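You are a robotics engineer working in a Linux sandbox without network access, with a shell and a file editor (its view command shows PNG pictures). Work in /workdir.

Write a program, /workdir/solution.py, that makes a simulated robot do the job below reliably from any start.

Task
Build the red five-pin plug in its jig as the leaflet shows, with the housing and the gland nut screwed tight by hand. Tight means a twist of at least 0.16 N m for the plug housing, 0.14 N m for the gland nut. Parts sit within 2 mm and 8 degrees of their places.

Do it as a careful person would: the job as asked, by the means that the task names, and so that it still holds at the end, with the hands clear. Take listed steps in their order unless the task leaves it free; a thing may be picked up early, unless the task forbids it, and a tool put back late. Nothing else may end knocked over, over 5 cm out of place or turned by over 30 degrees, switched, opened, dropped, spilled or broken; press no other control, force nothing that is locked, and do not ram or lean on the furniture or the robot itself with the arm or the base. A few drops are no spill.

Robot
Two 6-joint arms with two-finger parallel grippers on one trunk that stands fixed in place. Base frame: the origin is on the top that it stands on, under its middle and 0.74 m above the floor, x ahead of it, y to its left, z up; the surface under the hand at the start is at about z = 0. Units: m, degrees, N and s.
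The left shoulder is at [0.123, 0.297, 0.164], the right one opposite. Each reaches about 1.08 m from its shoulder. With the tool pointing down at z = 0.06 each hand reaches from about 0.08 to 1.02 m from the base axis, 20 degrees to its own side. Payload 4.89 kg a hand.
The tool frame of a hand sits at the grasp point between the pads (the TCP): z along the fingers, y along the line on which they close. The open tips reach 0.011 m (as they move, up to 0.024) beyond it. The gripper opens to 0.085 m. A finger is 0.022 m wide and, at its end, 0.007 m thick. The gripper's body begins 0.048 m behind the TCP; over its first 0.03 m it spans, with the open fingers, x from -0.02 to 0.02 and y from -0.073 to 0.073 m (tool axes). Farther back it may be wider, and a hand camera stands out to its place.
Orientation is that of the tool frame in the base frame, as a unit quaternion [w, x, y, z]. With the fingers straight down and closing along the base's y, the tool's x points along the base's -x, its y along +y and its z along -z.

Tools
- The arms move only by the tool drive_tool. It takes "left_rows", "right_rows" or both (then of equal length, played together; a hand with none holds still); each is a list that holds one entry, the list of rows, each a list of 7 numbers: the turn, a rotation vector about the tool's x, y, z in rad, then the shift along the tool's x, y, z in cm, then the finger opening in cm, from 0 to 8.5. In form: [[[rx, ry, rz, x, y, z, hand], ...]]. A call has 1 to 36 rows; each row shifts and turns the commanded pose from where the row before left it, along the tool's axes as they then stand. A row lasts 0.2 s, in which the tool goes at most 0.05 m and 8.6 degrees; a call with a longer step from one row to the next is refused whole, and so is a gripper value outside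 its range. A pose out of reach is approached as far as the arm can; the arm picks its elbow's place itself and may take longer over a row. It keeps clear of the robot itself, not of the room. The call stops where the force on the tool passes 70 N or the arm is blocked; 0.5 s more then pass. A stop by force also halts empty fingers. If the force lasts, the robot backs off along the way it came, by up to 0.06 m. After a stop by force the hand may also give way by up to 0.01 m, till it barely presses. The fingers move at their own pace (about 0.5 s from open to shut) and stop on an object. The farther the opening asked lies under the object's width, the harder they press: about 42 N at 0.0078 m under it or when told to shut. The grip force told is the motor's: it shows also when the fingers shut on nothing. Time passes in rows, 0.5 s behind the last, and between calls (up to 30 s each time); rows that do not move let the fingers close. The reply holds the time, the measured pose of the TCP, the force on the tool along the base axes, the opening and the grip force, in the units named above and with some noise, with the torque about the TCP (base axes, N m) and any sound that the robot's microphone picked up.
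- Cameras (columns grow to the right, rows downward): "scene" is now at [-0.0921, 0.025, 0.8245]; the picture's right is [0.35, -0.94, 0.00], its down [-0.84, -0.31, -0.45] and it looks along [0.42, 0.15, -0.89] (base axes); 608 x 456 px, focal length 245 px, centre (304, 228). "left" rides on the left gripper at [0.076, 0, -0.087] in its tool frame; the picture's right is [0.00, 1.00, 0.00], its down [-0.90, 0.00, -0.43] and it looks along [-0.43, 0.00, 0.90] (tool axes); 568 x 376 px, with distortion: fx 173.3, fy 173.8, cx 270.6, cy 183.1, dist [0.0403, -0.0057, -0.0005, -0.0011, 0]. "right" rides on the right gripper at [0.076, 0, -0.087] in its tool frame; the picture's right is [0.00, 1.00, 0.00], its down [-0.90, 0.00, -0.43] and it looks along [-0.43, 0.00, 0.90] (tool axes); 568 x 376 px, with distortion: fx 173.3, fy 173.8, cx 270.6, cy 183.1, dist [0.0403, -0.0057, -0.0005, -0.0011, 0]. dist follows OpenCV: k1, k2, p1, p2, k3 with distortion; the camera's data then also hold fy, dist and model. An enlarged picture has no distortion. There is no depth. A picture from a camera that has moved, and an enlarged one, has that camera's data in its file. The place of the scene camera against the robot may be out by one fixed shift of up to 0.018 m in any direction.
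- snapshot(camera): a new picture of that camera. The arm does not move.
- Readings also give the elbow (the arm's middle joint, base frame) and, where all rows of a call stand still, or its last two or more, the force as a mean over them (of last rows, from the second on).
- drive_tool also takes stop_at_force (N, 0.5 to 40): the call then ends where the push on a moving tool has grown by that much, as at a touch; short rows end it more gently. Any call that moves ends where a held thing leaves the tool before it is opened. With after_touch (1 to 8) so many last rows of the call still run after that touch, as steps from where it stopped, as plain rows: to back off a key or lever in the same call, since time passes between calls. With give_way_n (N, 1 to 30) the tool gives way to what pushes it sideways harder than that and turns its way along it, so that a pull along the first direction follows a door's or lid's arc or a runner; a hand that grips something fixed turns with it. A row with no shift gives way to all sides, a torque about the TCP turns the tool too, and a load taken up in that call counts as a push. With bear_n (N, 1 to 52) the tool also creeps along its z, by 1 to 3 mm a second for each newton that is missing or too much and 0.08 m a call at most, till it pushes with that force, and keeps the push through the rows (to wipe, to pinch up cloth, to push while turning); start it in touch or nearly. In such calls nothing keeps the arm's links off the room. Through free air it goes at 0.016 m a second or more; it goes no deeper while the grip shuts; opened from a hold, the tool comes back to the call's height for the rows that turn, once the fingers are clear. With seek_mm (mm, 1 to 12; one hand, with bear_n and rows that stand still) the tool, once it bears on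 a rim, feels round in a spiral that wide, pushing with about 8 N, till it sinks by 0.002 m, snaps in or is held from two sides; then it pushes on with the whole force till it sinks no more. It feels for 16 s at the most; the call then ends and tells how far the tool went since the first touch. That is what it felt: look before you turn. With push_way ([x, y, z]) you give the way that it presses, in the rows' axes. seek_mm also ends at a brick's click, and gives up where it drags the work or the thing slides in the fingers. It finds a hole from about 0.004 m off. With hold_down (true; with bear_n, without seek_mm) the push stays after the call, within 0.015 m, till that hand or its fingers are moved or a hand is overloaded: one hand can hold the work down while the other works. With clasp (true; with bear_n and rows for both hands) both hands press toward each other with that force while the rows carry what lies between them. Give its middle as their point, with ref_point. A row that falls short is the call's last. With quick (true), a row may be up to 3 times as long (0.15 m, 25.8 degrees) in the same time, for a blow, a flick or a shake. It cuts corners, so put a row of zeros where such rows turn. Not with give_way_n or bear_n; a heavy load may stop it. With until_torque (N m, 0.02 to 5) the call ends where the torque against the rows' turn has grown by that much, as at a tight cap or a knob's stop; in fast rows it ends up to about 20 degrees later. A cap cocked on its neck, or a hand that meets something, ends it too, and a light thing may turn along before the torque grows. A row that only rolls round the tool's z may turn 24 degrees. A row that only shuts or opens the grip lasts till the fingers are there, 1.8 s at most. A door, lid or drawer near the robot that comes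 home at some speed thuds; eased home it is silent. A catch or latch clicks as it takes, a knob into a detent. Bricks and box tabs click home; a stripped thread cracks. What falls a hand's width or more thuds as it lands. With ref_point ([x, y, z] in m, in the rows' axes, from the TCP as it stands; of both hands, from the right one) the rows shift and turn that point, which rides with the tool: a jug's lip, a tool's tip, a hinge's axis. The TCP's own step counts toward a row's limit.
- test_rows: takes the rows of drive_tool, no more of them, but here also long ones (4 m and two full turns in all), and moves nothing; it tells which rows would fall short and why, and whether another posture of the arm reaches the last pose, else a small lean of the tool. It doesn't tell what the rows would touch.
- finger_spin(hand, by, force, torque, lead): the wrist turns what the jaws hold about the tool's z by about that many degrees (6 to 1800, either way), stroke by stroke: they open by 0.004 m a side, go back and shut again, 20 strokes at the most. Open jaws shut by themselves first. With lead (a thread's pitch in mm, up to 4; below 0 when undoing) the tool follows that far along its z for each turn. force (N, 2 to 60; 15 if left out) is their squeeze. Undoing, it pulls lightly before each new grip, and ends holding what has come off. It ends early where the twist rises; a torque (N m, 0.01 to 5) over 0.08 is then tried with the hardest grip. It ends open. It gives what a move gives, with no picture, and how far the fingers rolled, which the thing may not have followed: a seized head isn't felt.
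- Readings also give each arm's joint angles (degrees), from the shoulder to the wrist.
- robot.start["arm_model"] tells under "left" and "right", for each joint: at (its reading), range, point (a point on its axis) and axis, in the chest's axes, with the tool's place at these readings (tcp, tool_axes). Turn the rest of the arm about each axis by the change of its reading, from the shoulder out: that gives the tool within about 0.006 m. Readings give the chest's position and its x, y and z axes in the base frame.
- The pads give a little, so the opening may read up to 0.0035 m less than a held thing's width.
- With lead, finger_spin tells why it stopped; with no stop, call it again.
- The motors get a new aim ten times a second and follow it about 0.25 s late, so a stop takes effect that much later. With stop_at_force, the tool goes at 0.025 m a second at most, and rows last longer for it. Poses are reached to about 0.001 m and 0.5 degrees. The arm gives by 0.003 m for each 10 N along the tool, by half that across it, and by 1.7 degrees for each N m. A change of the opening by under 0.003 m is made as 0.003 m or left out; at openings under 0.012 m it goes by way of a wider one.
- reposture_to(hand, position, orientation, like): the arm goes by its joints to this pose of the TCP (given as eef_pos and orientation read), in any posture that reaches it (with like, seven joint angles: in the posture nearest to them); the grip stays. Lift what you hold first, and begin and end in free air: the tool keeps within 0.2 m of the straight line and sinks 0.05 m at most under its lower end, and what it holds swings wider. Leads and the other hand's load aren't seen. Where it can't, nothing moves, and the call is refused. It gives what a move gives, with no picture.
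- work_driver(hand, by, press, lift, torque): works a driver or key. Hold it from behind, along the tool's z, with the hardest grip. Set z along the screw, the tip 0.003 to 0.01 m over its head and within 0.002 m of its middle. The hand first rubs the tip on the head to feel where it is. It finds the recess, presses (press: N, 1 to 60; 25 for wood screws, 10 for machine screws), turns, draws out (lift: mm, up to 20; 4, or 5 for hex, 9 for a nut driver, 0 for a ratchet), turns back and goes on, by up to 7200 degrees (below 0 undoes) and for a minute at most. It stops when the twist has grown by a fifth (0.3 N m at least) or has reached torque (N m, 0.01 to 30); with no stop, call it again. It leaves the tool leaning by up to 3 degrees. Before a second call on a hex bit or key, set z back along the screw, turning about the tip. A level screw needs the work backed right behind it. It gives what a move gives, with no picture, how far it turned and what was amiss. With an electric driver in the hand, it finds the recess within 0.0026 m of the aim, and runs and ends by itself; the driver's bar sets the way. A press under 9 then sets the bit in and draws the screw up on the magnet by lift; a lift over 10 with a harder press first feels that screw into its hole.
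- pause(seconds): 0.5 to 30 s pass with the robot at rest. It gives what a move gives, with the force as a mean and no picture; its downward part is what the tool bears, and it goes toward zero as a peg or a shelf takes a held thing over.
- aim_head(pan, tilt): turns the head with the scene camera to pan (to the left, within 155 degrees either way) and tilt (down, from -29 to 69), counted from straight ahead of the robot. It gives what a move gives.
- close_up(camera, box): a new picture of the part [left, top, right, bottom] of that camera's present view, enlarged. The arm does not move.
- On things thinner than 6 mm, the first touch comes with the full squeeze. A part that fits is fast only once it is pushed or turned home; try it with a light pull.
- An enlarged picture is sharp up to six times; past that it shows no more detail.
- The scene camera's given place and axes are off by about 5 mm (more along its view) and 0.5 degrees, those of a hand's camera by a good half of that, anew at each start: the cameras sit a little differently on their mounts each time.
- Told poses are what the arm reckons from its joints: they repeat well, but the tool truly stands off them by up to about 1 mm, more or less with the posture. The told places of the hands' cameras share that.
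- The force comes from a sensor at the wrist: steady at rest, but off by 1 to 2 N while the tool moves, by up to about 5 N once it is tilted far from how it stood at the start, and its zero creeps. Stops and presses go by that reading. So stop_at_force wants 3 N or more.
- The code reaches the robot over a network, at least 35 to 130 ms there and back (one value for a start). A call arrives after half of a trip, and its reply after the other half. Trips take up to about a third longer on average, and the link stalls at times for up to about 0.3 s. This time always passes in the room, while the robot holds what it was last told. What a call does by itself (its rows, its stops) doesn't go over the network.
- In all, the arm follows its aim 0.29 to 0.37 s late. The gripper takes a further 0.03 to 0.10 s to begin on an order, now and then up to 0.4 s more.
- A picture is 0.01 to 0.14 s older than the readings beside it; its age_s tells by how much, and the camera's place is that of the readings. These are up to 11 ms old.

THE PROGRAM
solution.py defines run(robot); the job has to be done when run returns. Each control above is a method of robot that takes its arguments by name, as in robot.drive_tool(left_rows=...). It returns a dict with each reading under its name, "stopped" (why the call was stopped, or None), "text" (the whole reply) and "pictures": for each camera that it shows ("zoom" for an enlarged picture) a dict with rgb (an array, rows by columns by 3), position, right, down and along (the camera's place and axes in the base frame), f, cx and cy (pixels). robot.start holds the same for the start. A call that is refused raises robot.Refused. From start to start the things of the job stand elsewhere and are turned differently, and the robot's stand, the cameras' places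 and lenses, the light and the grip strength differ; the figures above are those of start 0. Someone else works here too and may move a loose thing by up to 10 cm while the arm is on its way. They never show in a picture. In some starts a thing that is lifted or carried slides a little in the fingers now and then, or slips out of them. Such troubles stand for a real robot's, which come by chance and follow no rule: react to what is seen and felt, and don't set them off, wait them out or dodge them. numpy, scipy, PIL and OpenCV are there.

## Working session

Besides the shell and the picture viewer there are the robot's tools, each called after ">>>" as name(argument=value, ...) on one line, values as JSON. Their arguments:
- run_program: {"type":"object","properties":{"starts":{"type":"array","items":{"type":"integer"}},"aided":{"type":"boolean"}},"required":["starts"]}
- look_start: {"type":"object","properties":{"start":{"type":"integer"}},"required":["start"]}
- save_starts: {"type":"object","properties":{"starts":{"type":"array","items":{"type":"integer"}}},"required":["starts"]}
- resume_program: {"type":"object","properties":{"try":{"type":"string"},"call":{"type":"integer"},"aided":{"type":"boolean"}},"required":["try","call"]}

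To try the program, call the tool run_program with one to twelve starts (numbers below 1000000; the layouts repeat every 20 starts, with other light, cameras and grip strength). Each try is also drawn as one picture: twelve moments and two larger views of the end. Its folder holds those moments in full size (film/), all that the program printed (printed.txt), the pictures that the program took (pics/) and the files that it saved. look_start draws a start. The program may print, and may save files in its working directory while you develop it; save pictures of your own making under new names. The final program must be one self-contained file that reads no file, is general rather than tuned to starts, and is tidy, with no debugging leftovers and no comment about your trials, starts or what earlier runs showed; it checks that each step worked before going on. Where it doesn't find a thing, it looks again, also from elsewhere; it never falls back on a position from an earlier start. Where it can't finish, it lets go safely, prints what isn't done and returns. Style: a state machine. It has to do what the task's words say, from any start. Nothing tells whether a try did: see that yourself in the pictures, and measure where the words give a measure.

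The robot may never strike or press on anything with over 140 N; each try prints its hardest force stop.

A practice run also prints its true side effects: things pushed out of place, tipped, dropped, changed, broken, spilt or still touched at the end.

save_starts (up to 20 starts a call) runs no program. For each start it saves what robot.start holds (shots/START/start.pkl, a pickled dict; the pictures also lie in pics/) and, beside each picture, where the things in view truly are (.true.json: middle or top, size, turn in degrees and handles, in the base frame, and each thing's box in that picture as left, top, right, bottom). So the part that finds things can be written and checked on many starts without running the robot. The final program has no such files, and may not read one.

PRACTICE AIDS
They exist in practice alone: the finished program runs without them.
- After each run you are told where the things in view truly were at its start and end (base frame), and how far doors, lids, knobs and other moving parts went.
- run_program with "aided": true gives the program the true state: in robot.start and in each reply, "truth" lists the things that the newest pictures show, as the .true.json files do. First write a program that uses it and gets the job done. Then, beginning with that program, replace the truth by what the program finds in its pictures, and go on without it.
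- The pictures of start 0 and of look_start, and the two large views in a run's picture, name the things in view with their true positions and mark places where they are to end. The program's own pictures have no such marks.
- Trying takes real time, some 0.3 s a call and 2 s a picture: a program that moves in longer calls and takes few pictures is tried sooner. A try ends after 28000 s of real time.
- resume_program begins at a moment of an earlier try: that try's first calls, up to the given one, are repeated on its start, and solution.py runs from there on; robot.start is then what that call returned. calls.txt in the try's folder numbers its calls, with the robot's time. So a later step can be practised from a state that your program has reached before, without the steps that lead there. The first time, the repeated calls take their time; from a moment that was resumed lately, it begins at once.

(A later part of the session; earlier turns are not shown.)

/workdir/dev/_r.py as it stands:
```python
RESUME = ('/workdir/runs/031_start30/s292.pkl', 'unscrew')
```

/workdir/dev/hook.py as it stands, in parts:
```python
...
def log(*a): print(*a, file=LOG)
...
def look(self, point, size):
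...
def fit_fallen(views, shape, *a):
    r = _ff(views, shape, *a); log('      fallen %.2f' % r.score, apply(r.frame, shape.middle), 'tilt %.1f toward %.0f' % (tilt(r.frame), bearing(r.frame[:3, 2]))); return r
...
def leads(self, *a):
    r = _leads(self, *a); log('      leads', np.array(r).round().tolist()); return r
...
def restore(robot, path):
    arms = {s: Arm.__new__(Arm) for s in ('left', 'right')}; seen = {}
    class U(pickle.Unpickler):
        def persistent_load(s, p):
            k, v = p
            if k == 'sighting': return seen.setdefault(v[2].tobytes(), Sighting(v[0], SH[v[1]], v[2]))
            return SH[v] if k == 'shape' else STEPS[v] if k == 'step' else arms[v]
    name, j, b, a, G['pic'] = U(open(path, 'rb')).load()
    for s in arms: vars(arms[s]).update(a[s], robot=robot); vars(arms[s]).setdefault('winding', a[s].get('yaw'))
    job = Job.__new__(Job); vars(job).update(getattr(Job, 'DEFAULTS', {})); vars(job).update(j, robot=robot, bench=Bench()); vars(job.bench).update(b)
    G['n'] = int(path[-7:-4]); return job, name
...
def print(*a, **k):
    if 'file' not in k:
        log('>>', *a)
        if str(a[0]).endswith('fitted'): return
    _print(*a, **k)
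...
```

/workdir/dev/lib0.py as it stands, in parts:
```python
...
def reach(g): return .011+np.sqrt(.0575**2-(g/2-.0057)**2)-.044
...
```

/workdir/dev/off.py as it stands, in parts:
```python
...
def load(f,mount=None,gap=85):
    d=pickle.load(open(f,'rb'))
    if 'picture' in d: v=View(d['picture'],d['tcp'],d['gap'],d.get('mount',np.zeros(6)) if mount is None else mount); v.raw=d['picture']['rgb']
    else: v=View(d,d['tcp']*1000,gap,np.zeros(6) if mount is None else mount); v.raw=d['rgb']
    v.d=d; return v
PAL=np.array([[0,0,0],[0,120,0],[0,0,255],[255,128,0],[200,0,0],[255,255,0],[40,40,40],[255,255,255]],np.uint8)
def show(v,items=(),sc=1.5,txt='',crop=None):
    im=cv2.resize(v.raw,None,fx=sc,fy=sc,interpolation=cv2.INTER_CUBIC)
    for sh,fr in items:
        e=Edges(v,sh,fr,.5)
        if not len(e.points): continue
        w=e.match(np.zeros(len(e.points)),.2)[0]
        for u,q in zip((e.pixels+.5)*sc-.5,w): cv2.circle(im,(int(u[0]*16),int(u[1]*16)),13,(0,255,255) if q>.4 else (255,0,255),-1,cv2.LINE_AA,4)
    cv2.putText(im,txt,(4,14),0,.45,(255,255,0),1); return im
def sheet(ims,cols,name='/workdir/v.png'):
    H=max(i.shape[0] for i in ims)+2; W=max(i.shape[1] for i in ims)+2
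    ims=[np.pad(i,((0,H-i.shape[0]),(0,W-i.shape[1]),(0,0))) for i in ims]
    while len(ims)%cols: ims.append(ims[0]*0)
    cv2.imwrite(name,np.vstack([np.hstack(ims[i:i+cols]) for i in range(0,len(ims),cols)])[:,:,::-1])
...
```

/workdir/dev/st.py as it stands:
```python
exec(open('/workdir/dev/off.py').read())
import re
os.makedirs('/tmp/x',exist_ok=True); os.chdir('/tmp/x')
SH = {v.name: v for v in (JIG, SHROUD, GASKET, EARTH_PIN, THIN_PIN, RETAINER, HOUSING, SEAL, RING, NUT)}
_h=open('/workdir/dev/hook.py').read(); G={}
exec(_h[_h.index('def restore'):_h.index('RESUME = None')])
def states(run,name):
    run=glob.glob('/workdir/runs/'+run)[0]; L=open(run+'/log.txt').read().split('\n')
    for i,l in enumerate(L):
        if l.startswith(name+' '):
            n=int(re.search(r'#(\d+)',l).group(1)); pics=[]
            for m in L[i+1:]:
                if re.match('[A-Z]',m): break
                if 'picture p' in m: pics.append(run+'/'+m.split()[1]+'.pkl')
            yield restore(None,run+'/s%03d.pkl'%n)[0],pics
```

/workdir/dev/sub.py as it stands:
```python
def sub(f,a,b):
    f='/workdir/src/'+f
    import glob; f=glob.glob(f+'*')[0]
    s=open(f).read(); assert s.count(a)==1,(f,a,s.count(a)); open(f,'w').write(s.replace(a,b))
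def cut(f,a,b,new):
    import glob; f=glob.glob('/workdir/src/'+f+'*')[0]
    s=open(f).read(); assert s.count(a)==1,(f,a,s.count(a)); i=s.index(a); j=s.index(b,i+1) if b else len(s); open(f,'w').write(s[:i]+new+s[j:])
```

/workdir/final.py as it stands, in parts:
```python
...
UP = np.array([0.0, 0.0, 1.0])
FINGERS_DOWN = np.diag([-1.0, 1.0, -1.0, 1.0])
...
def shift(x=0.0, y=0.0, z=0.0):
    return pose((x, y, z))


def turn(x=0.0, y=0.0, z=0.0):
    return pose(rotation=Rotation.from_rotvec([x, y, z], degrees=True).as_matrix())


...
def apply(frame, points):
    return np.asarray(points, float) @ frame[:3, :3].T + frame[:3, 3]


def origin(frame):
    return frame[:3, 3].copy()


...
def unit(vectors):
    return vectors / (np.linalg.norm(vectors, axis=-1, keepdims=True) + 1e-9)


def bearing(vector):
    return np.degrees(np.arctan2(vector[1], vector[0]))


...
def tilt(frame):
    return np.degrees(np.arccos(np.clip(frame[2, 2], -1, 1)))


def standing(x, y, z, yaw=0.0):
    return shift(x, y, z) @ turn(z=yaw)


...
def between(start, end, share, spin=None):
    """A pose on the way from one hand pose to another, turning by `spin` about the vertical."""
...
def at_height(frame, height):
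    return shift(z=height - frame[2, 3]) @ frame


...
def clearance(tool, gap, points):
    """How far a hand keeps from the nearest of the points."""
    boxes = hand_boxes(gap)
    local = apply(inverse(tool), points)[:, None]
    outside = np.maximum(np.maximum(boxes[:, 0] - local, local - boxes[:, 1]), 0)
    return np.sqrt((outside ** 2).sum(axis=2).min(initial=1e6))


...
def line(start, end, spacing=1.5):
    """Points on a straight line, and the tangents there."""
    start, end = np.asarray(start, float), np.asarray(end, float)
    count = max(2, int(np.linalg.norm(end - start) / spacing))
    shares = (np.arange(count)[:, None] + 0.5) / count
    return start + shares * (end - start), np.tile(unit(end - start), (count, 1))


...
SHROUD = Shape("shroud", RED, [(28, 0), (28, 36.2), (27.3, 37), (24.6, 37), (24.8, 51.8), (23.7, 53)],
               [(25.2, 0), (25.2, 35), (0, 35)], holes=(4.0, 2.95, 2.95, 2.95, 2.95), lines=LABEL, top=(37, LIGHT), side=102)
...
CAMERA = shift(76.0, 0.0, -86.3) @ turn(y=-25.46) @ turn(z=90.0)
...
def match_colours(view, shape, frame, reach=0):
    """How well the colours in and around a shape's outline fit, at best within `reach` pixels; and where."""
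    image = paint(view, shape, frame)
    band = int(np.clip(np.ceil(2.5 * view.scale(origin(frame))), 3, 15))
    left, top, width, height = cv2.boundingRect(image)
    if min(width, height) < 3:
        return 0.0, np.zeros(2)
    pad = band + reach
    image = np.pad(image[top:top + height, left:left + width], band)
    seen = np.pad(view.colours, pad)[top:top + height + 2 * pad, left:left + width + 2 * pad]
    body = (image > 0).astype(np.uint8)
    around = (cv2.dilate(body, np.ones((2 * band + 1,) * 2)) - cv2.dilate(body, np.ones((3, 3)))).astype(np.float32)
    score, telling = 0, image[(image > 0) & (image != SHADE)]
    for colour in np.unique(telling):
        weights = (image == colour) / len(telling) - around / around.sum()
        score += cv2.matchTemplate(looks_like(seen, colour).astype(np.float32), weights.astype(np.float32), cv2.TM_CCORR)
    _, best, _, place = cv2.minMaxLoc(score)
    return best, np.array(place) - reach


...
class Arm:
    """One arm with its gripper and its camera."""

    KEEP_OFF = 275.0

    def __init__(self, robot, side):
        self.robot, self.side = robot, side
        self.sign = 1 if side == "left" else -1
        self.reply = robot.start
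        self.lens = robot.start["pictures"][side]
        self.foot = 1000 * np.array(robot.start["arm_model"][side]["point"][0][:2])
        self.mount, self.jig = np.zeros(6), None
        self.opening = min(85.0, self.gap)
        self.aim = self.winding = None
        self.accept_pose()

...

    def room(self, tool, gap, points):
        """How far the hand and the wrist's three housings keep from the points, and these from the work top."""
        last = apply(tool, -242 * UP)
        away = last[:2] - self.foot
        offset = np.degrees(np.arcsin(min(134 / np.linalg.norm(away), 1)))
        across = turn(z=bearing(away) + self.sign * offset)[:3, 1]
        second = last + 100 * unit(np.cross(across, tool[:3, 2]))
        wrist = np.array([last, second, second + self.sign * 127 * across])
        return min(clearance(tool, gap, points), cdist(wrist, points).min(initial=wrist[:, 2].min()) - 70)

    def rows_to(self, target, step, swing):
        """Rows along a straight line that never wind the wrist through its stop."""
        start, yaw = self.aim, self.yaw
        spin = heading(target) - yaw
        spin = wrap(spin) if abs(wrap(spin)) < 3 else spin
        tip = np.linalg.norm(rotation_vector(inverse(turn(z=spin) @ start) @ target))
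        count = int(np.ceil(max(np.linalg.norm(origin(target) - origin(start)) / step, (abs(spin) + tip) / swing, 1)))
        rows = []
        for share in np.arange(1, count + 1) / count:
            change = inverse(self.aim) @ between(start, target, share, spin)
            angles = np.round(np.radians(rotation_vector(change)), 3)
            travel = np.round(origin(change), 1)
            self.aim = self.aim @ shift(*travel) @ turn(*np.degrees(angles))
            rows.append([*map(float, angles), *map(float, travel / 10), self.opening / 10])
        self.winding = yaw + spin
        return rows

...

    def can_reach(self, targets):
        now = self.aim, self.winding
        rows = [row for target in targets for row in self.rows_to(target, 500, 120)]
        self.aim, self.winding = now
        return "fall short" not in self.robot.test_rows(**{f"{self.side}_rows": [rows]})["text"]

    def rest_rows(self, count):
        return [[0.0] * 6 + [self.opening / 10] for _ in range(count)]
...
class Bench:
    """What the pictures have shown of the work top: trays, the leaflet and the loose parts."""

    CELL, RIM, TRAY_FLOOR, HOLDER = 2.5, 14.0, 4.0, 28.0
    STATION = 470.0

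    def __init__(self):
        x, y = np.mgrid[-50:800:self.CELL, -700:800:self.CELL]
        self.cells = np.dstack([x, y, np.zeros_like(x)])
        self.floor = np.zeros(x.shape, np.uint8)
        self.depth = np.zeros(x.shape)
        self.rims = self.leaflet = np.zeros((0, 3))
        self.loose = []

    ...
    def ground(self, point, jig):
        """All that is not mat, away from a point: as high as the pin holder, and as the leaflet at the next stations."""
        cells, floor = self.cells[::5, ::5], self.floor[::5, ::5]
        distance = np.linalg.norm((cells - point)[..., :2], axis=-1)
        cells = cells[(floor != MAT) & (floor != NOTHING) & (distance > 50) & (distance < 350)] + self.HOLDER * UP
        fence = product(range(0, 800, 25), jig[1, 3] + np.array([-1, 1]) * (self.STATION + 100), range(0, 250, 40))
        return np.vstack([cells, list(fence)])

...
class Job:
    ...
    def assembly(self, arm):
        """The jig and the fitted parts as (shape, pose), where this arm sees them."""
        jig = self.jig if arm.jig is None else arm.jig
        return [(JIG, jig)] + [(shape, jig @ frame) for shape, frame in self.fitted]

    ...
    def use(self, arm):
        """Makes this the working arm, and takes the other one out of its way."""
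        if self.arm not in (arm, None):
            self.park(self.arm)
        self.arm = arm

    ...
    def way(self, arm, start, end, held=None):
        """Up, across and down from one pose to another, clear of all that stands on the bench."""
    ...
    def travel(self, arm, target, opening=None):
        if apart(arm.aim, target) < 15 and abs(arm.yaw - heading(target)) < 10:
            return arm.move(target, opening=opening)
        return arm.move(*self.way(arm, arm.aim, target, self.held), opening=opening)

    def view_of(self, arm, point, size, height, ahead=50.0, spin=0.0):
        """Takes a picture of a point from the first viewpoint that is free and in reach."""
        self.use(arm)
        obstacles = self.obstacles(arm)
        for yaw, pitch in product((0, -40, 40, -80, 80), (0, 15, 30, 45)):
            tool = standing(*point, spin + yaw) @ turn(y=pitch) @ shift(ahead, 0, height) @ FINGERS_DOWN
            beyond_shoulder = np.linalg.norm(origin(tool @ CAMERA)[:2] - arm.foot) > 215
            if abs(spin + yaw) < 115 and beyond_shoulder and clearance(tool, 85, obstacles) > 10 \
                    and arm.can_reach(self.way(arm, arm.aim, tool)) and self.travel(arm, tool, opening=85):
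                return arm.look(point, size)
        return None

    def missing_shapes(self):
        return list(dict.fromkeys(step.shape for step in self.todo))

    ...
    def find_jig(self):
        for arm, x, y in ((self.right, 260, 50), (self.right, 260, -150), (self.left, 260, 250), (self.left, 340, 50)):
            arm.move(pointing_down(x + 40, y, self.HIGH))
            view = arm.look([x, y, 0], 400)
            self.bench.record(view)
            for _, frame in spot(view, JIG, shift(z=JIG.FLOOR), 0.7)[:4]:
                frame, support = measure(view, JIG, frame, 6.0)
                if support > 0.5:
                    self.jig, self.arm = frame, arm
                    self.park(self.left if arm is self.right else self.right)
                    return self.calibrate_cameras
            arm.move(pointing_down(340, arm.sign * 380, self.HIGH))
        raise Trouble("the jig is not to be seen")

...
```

View /workdir/v.png

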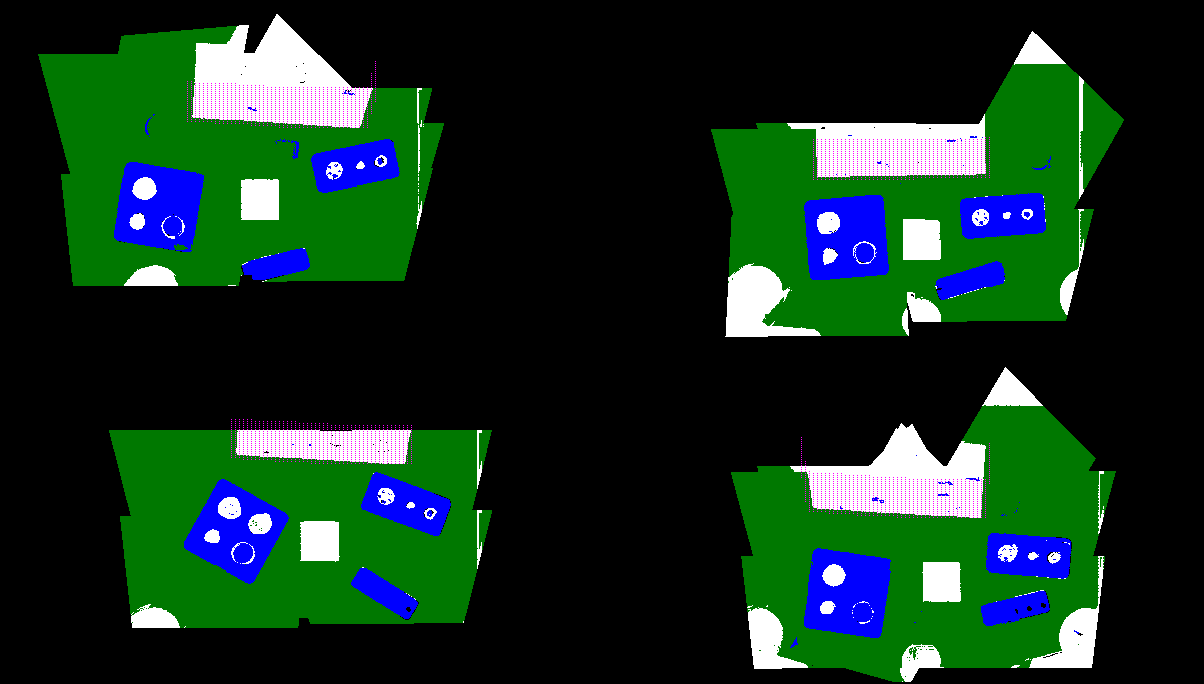

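```bash
cd /workdir && python3 - <<'E'
exec(open('/workdir/dev/sub.py').read())
cut('d','    def room(self, tool, gap, points):','    def rows_to(','''    def wrist(self, tool):
        """The middles of the wrist's three housings."""
        last = apply(tool, -242 * UP)
        away = last[:2] - self.foot
        offset = np.degrees(np.arcsin(min(134 / np.linalg.norm(away), 1)))
        across = turn(z=bearing(away) + self.sign * offset)[:3, 1]
        second = last + 100 * unit(np.cross(across, tool[:3, 2]))
        return np.array([last, second, second + self.sign * 127 * across])

    def room(self, tool, gap, points):
        """How far the hand and the wrist keep from the points, and the wrist from the work top."""
        wrist = self.wrist(tool)
        return min(clearance(tool, gap, points), cdist(wrist, points).min(initial=wrist[:, 2].min()) - self.GIRTH)

''')
sub('d','''    KEEP_OFF = 275.0
''','''    KEEP_OFF = 275.0        # from its own foot, on the way
    GIRTH = 70.0            # round the middles of the wrist's housings
''')
sub('d','''        self.mount, self.jig = np.zeros(6), None
''','''        self.mount, self.jig, self.wall = np.zeros(6), None, np.inf
''')
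sub('d','''    def can_reach(self, targets):
        now = self.aim, self.winding
''','''    def can_reach(self, targets):
        """Whether the hand can go through the poses, with the wrist clear of the wall behind the bench."""
        frames = [between(*ends, share) for ends in zip([self.aim, *targets], targets) for share in (0.25, 0.5, 0.75, 1)]
        if max(self.wrist(frame)[:, 0].max() for frame in frames) + self.GIRTH > self.wall:
            return False
        now = self.aim, self.winding
''')
sub('e','''    STATION = 470.0
''','''    STATION, WALL = 470.0, 425.0        # how far the station goes beside the jig, and behind it
''')
sub('f','''                    self.jig, self.arm = frame, arm
''','''                    self.jig, self.arm = frame, arm
                    self.left.wall = self.right.wall = frame[0, 3] + self.bench.WALL
''')
cut('f','    def view_of(','    def missing_shapes(','''    def view_of(self, arm, point, size, height, ahead=50.0, spin=0.0):
        """Takes a picture of a point from the first viewpoint that is free and in reach."""
        self.use(arm)
        obstacles = np.vstack([self.obstacles(arm), self.bench.ground(point, self.jig)])
        for yaw, pitch in product((0, -40, 40, -80, 80), (0, 15, 30, 45)):
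            tool = standing(*point, spin + yaw) @ turn(y=pitch) @ shift(ahead, 0, height) @ FINGERS_DOWN
            tool = at_height(tool, max(tool[2, 3], self.CARRY))
            beyond_shoulder = np.linalg.norm(origin(tool @ CAMERA)[:2] - arm.foot) > 215
            if abs(spin + yaw) < 115 and beyond_shoulder and arm.room(tool, 85, obstacles) > 10 \\
                    and arm.can_reach(self.way(arm, arm.aim, tool)) and self.travel(arm, tool, opening=85):
                return arm.look(point, size)
        return None

''')
s=open('/workdir/dev/hook.py').read()
s=s.replace("vars(arms[s]).setdefault('winding', a[s].get('yaw'))","vars(arms[s]).setdefault('winding', a[s].get('yaw')); vars(arms[s]).setdefault('wall', j['jig'][0, 3] + Bench.WALL if j['jig'] is not None else np.inf)")
open('/workdir/dev/hook.py','w').write(s)
E
grep -h "leant on" runs/028_*/log.txt runs/034_*/log.txt | sed 's/.*drive//; s/gap.*\[.the/ the/' | cut -c1-120
cat > dev/t25.py <<'E'
exec(open('/workdir/dev/st.py').read())
ims=[]
for run,n0,c,to in (('034_start16',27,(299.3,6.4,45),99),('034_start19',None,(298,-7,44),None)):
    for j,p in states(run,'EXAMINE'):
        if len(p)==3 and np.linalg.norm(j.leads[0][:2]-c[:2])<20: break
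    V=[load(f) for f in p]; A=j.assembly(j.right)
    r=fit_fallen(V,SHROUD,np.array(c,float),A); f=r.frame
    print(run,p[0][-8:],r.score,apply(f,SHROUD.middle),tilt(f),bearing(f[:3,2]),[round(match_colours(v,SHROUD.plain,f)[0],2) for v in V])
    ims+=[show(v,[(SHROUD.plain,f)],.9) for v in V]
    if n0: ims+=[cv2.resize(PAL[v.colours],None,fx=.9,fy=.9) for v in V]
sheet(ims,3)
E
python3 dev/t25.py
```

```text
 r [492.4  -0.4 382.3]  the right wrist leant on something, up to 103 N']
 r [ 389.6 -100.   127.8]  the right wrist leant on something, up to 9 N']
 r [496.6   0.1 384.3]  the right wrist leant on something, up to 57 N', 'hardest press of base, trunk or arm so far: 57
 r [385.6 -98.9 131.6]  the right wrist leant on something, up to 12 N', 'hardest press of base, trunk or arm so far: 57
 r [ 553.6 -128.1  384.6]  the right wrist leant on something, up to 50 N', 'hardest press of base, trunk or arm so far:
 r [ 443.1 -227.3  178.8]  the right wrist leant on something, up to 29 N', 'hardest press of base, trunk or arm so far:
 l [521.  139.6 382. ]  the left wrist leant on something, up to 51 N', 'hardest press of base, trunk or arm so far: 57 
 l [406.1  40.7 180.4]  the left wrist leant on something, up to 10 N', 'hardest press of base, trunk or arm so far: 57 
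 l [506.7 197.6 384.9]  the left wrist leant on something, up to 53 N', 'hardest press of base, trunk or arm so far: 52 
 l [421.4 319.7  99.8]  the left wrist leant on something, up to 22 N', 'hardest press of base, trunk or arm so far: 52 
 l [488.1 413.8 341.5]  the left wrist leant on something, up to 65 N', 'hardest press of base, trunk or arm so far: 62 
 l [487.5 413.2 343.2]  the left wrist leant on something, up to 58 N', 'hardest press of base, trunk or arm so far: 62 
 l [474.4 413.5 344.4]  the left wrist leant on something, up to 69 N', 'hardest press of base, trunk or arm so far: 68 
 r [537.8 -50.6 382.5]  the right wrist leant on something, up to 46 N']
 r [ 426.2 -149.6  114.5]  the right wrist leant on something, up to 10 N']
 r [428.5 -47.3 384.6]  the right wrist leant on something, up to 81 N', 'hardest press of base, trunk or arm so far: 73
 r [437.7  71.3 382.5]  the right forearm leant on something, up to 116 N', 'hardest press of base, trunk or arm so far:
 r [315.5  44.8 124.4]  the right forearm leant on something, up to 10 N', 'hardest press of base, trunk or arm so far: 
 r [ 379.9 -266.   380.9]  the right wrist leant on something, up to 103 N', 'hardest press of base, trunk or arm so far
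 r [ 392.8 -292.8  199.6]  the right wrist leant on something, up to 34 N', 'hardest press of base, trunk or arm so far:
 r [ 392.8 -292.9  199.4]  the right wrist leant on something, up to 8 N', 'heard: thud', 'hardest press of base, trunk 
034_start16 p023.pkl 0.6425410979206773 [307.65   6.57  48.17] 73.81715321286404 96.19918313524443 [0.37, -0.13, 0.24]
034_start19 p029.pkl 0.7625723590656894 [301.66  -7.9   50.78] 68.56396163146614 -55.36497601951118 [0.18, 0.09, 0.4]
```

View /workdir/v.png

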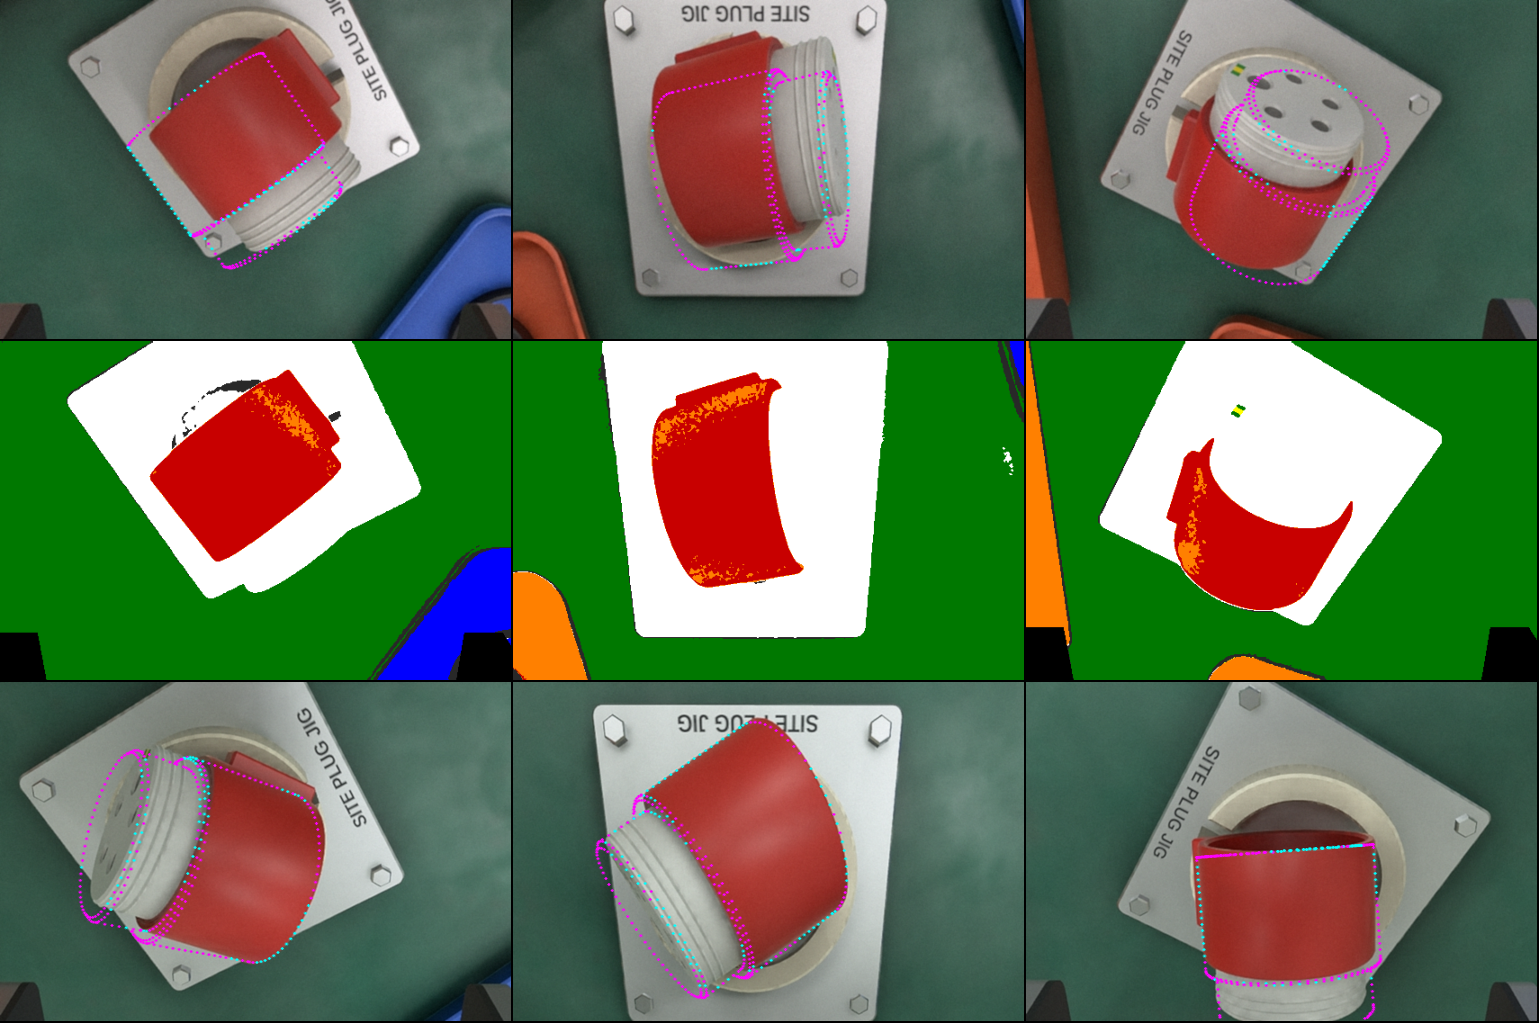

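```bash
cd /workdir && python3 - <<'E'
exec(open('/workdir/dev/sub.py').read())
sub('c',"weights = (image == colour) / len(telling) - around / around.sum()","weights = (image == colour) / len(telling) - (colour == shape.colour) * around / around.sum()")
E
python3 dev/t25.py; cat > tk.sh <<'E'
#!/bin/sh
# tk.sh run part : retrieves in short
awk -v p="$2" '/^[A-Z_]+ \[/{on=index($0,"["p)>0; st=$1} on&&/TRUE/&&index($0,p){print} on&&/fallen|  take|  place|FORCED|slipped/{print} on&&st=="RETRIEVE"&&/^   #/&&(/TOUCH/||/stopped/){print} on&&st=="RETRIEVE"&&/^   #/{g=$0; sub(/.*gap /,"",g); sub(/ .*/,"",g); if(g+0<84&&g!=lg)printf "g%s ",g; lg=g}' /workdir/runs/$1/log.txt | sed 's/; .s line.*//; s/ Tz.*row/ row/; s/  */ /g; s/(.* hand)//' | cut -c1-140
E
chmod +x tk.sh; ./tk.sh 034_start15 shroud; echo; ./tk.sh 034_start17 "earth pin" | head -12; echo;  ./tk.sh 034_start18 "earth pin" | head -16
```

```text
034_start16 p023.pkl 1.855444769036231 [299.31   6.43  44.49] 74.74590086970274 98.97640396264302 [0.82, 0.8, 0.81]
034_start19 p029.pkl 2.0170425117790582 [299.74  -6.44  46.81] 75.56968945190695 -57.99028061960449 [0.8, 0.97, 0.9]
 TRUE plug shroud [203. 131. 31.] yaw -99.0 tilt 0 [0.004, 0.057]
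 take left [205.4 131.2 52. ] h 0 pitch 0 roll 0 shorts 0
FORCED drop
>> shroud: slipped out of the fingers
 TRUE plug shroud [250. 36. 27.] yaw -162.0 tilt 180 [0.0, 0.053]
 fallen 2.03 [249.1 38.5 24.9] tilt 179.4 toward 87
 take right [244.1 38.6 43.8] h -3 pitch -30 roll 1 shorts 0
g65.3 g59.2 g65.3 TRUE plug shroud [250. 37. 27.] yaw -161.0 tilt 180 [0.0, 0.053]
 fallen 2.12 [249.2 39.3 25. ] tilt 179.6 toward 74
 take right [244.3 37.9 43.7] h 14 pitch -30 roll 0 shorts 0
g65.3 g60.5 g65.5 TRUE plug shroud [250. 39. 27.] yaw -160.0 tilt 180 [0.0, 0.053]
 fallen 2.08 [248.8 41.3 25.3] tilt 179.7 toward 75
 take left [242.3 41.3 42.7] h -0 pitch -40 roll 0 shorts 0
g65.3 g59.2 g65.3 TRUE plug shroud [250. 40. 27.] yaw -159.0 tilt 180 [0.0, 0.053]
 fallen 2.14 [248.9 41.9 25. ] tilt 179.7 toward 86
 take left [242.8 43.9 42.7] h -19 pitch -40 roll 0 shorts 0
g65.3 g55.5 place [122.4 22.8 39.1] h -30 pitch 38 roll 0 part tilt 102
>> shroud: slipped out of the fingers
 TRUE plug shroud [243. 39. 27.] yaw -152.0 tilt 180 [0.0, 0.053]
 fallen 1.91 [241.8 41.2 25.6] tilt 179.5 toward 68
 take left [235.4 40.2 42.7] h 8 pitch -40 roll 0 shorts 0
g64.8 g58.7 g65.3 TRUE plug shroud [243. 41. 27.] yaw -150.0 tilt 180 [0.0, 0.053]
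 fallen 2.02 [241.8 42.8 25.4] tilt 179.7 toward 61
 take left [235.6 40.9 42.7] h 16 pitch -40 roll 0 shorts 1
g65.3 g59.5 g64.8 TRUE plug shroud [243. 42. 27.] yaw -149.0 tilt 180 [0.0, 0.053]
 fallen 2.06 [241.1 43.9 25.2] tilt 179.8 toward 71
 take left [235.3 41. 42.6] h 26 pitch -40 roll 0 shorts 2
g64.8 g65.3 g60.5 g65.5 TRUE plug shroud [242. 44. 27.] yaw -148.0 tilt 180 [0.0, 0.053]
 fallen 1.97 [240.4 45.6 25.4] tilt 179.5 toward 34
 take left [235.6 43.9 43.7] h 19 pitch -30 roll 0 shorts 2
g65.3 g59.5 g64.8 TRUE plug shroud [241. 45. 27.] yaw -145.0 tilt 180 [0.0, 0.053]
 fallen 2.05 [239.4 47.4 25.4] tilt 179.6 toward 79
 take left [234.8 49.5 43.7] h -26 pitch -30 roll 0 shorts 2
g64.8 g55.5 place [123.6 22.2 38. ] h -30 pitch 48 roll 0 part tilt 102
 TRUE plug shroud [113. 33. 28.] yaw -129.0 tilt 103 [-0.018, 0.074]
 fallen 2.22 [113.1 35.1 29.2] tilt 102.5 toward 152
g70.0 g70.0 take right [119.4 36.1 45.5] h -31 pitch -32 roll -15 shorts 6
g65.3 g56.0 place [ 397.4 -232.9 18.2] h -60 pitch 70 roll 0 part tilt 0
 TRUE plug shroud [ 389. -220. 27.] yaw -124.0 tilt 0 [0.0, 0.053]
 fallen 0.50 [ 281.9 -207.5 35.2] tilt 112.2 toward 176
 take right [ 391. -220.5 48. ] h 45 pitch 0 roll 0 shorts 0
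 TRUE plug shroud [198. -50. 110.] yaw -90.0 tilt 1 [0.083, 0.137]
 TRUE plug shroud [198. -50. 39.] yaw -90.0 tilt 0 [0.012, 0.065]

 take right [ 98. -122.5 87.5] h -30 pitch 0 roll 0 shorts 0
FORCED drop
>> earth pin: slipped out of the fingers
 TRUE thick earth pin [97. 30. 5.] yaw 50.0 tilt 87 [-0.003, 0.013]
 fallen 2.03 [97.3 29.5 4.6] tilt 86.8 toward 127
 fallen 2.10 [97.5 29.5 4.4] tilt 86.8 toward 127
 fallen 2.11 [97.3 29.6 4.2] tilt 86.9 toward 127
 fallen 2.08 [97.3 29.6 4.9] tilt 87.0 toward 127
 fallen 2.05 [97.2 29.6 4.4] tilt 86.6 toward 127
 fallen 2.02 [97.3 29.5 4.7] tilt 86.5 toward 127
 fallen 2.06 [97.2 29.6 4.5] tilt 86.6 toward 127
 fallen 2.00 [97.4 29.6 4.7] tilt 87.0 toward 127

 take right [ 171.9 -162.7 87.5] h 30 pitch 0 roll 0 shorts 0
FORCED drop
>> earth pin: slipped out of the fingers
 TRUE thick earth pin [197. -18. 5.] yaw 154.0 tilt 87 [-0.004, 0.014]
 fallen 2.14 [196.9 -17.7 4.9] tilt 87.7 toward 66
 take right [206.2 3.3 27.4] h 66 pitch -2 roll 0 shorts 0
g20.5 g10.8 place [430. -3.1 27.3] h -90 pitch -2 roll 0 part tilt 88
>> earth pin: slipped out of the fingers
 TRUE thick earth pin [228. 26. 5.] yaw 128.0 tilt 87 [-0.003, 0.013]
 fallen 2.12 [228.6 25.8 4.9] tilt 87.5 toward 64
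 fallen 2.01 [228.4 25.9 5.3] tilt 88.0 toward 64
 fallen 2.07 [228.4 26. 4.6] tilt 87.1 toward 64
 fallen 2.06 [228.5 25.9 5.2] tilt 87.7 toward 64
 fallen 2.15 [228.5 26. 4.9] tilt 87.3 toward 64
 fallen 2.09 [228.7 25.8 4.6] tilt 87.0 toward 64
 fallen 2.21 [228.5 26.1 4.7] tilt 87.2 toward 64
```

```bash
cd /workdir; ls src dev; wc -l src/*; cat mk.sh r.sh
```

```text
dev:
_r.py
cal1.py
col.py
dr.py
drops.py
e1.py
e10.py
e11.py
e2.py
e3.py
e4.py
e5.py
e6.py
e7.py
e8.py
e9.py
fall.py
force.py
g1.py
hook.py
lib0.py
look1.py
m2.pkl
off.py
ov.py
pk.py
prof.py
s1.py
s2.py
s3.py
s4.py
st.py
stop1.py
sub.py
sum.py
t1.py
t10.py
t11.py
t12.py
t13.py
t14.py
t15.py
t16.py
t17.py
t18.py
t19.py
t2.py
t20.py
t21.py
t22.py
t23.py
t24.py
t25.py
t3.py
t4.py
t5.py
t6.py
t7.py
t8.py
t9.py
tile.py
top.py
unscrew2.py
vis0.py

src:
a_base.py
b_shapes.py
c_vision.py
d_arm.py
e_bench.py
f_job.py
  137 src/a_base.py
  163 src/b_shapes.py
  359 src/c_vision.py
  165 src/d_arm.py
  118 src/e_bench.py
  659 src/f_job.py
 1601 total
#!/bin/sh
cd /workdir; cat src/[a-f]_*.py > final.py; if [ "$1" = final ]; then cp final.py solution.py; else cat final.py dev/hook.py $1 > solution.py; fi; python3 -m py_compile solution.py && wc -l final.py
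#!/bin/sh
# r.sh RUN CALL [state] [extra.py]: build for resume
cd /workdir; st=None; [ -n "$3" ] && [ "$3" != - ] && st="'$3'"
printf "RESUME = ('/workdir/runs/$1/s%03d.pkl', $st)\n" $2 > dev/_r.py; ./mk.sh "dev/_r.py $4"
```

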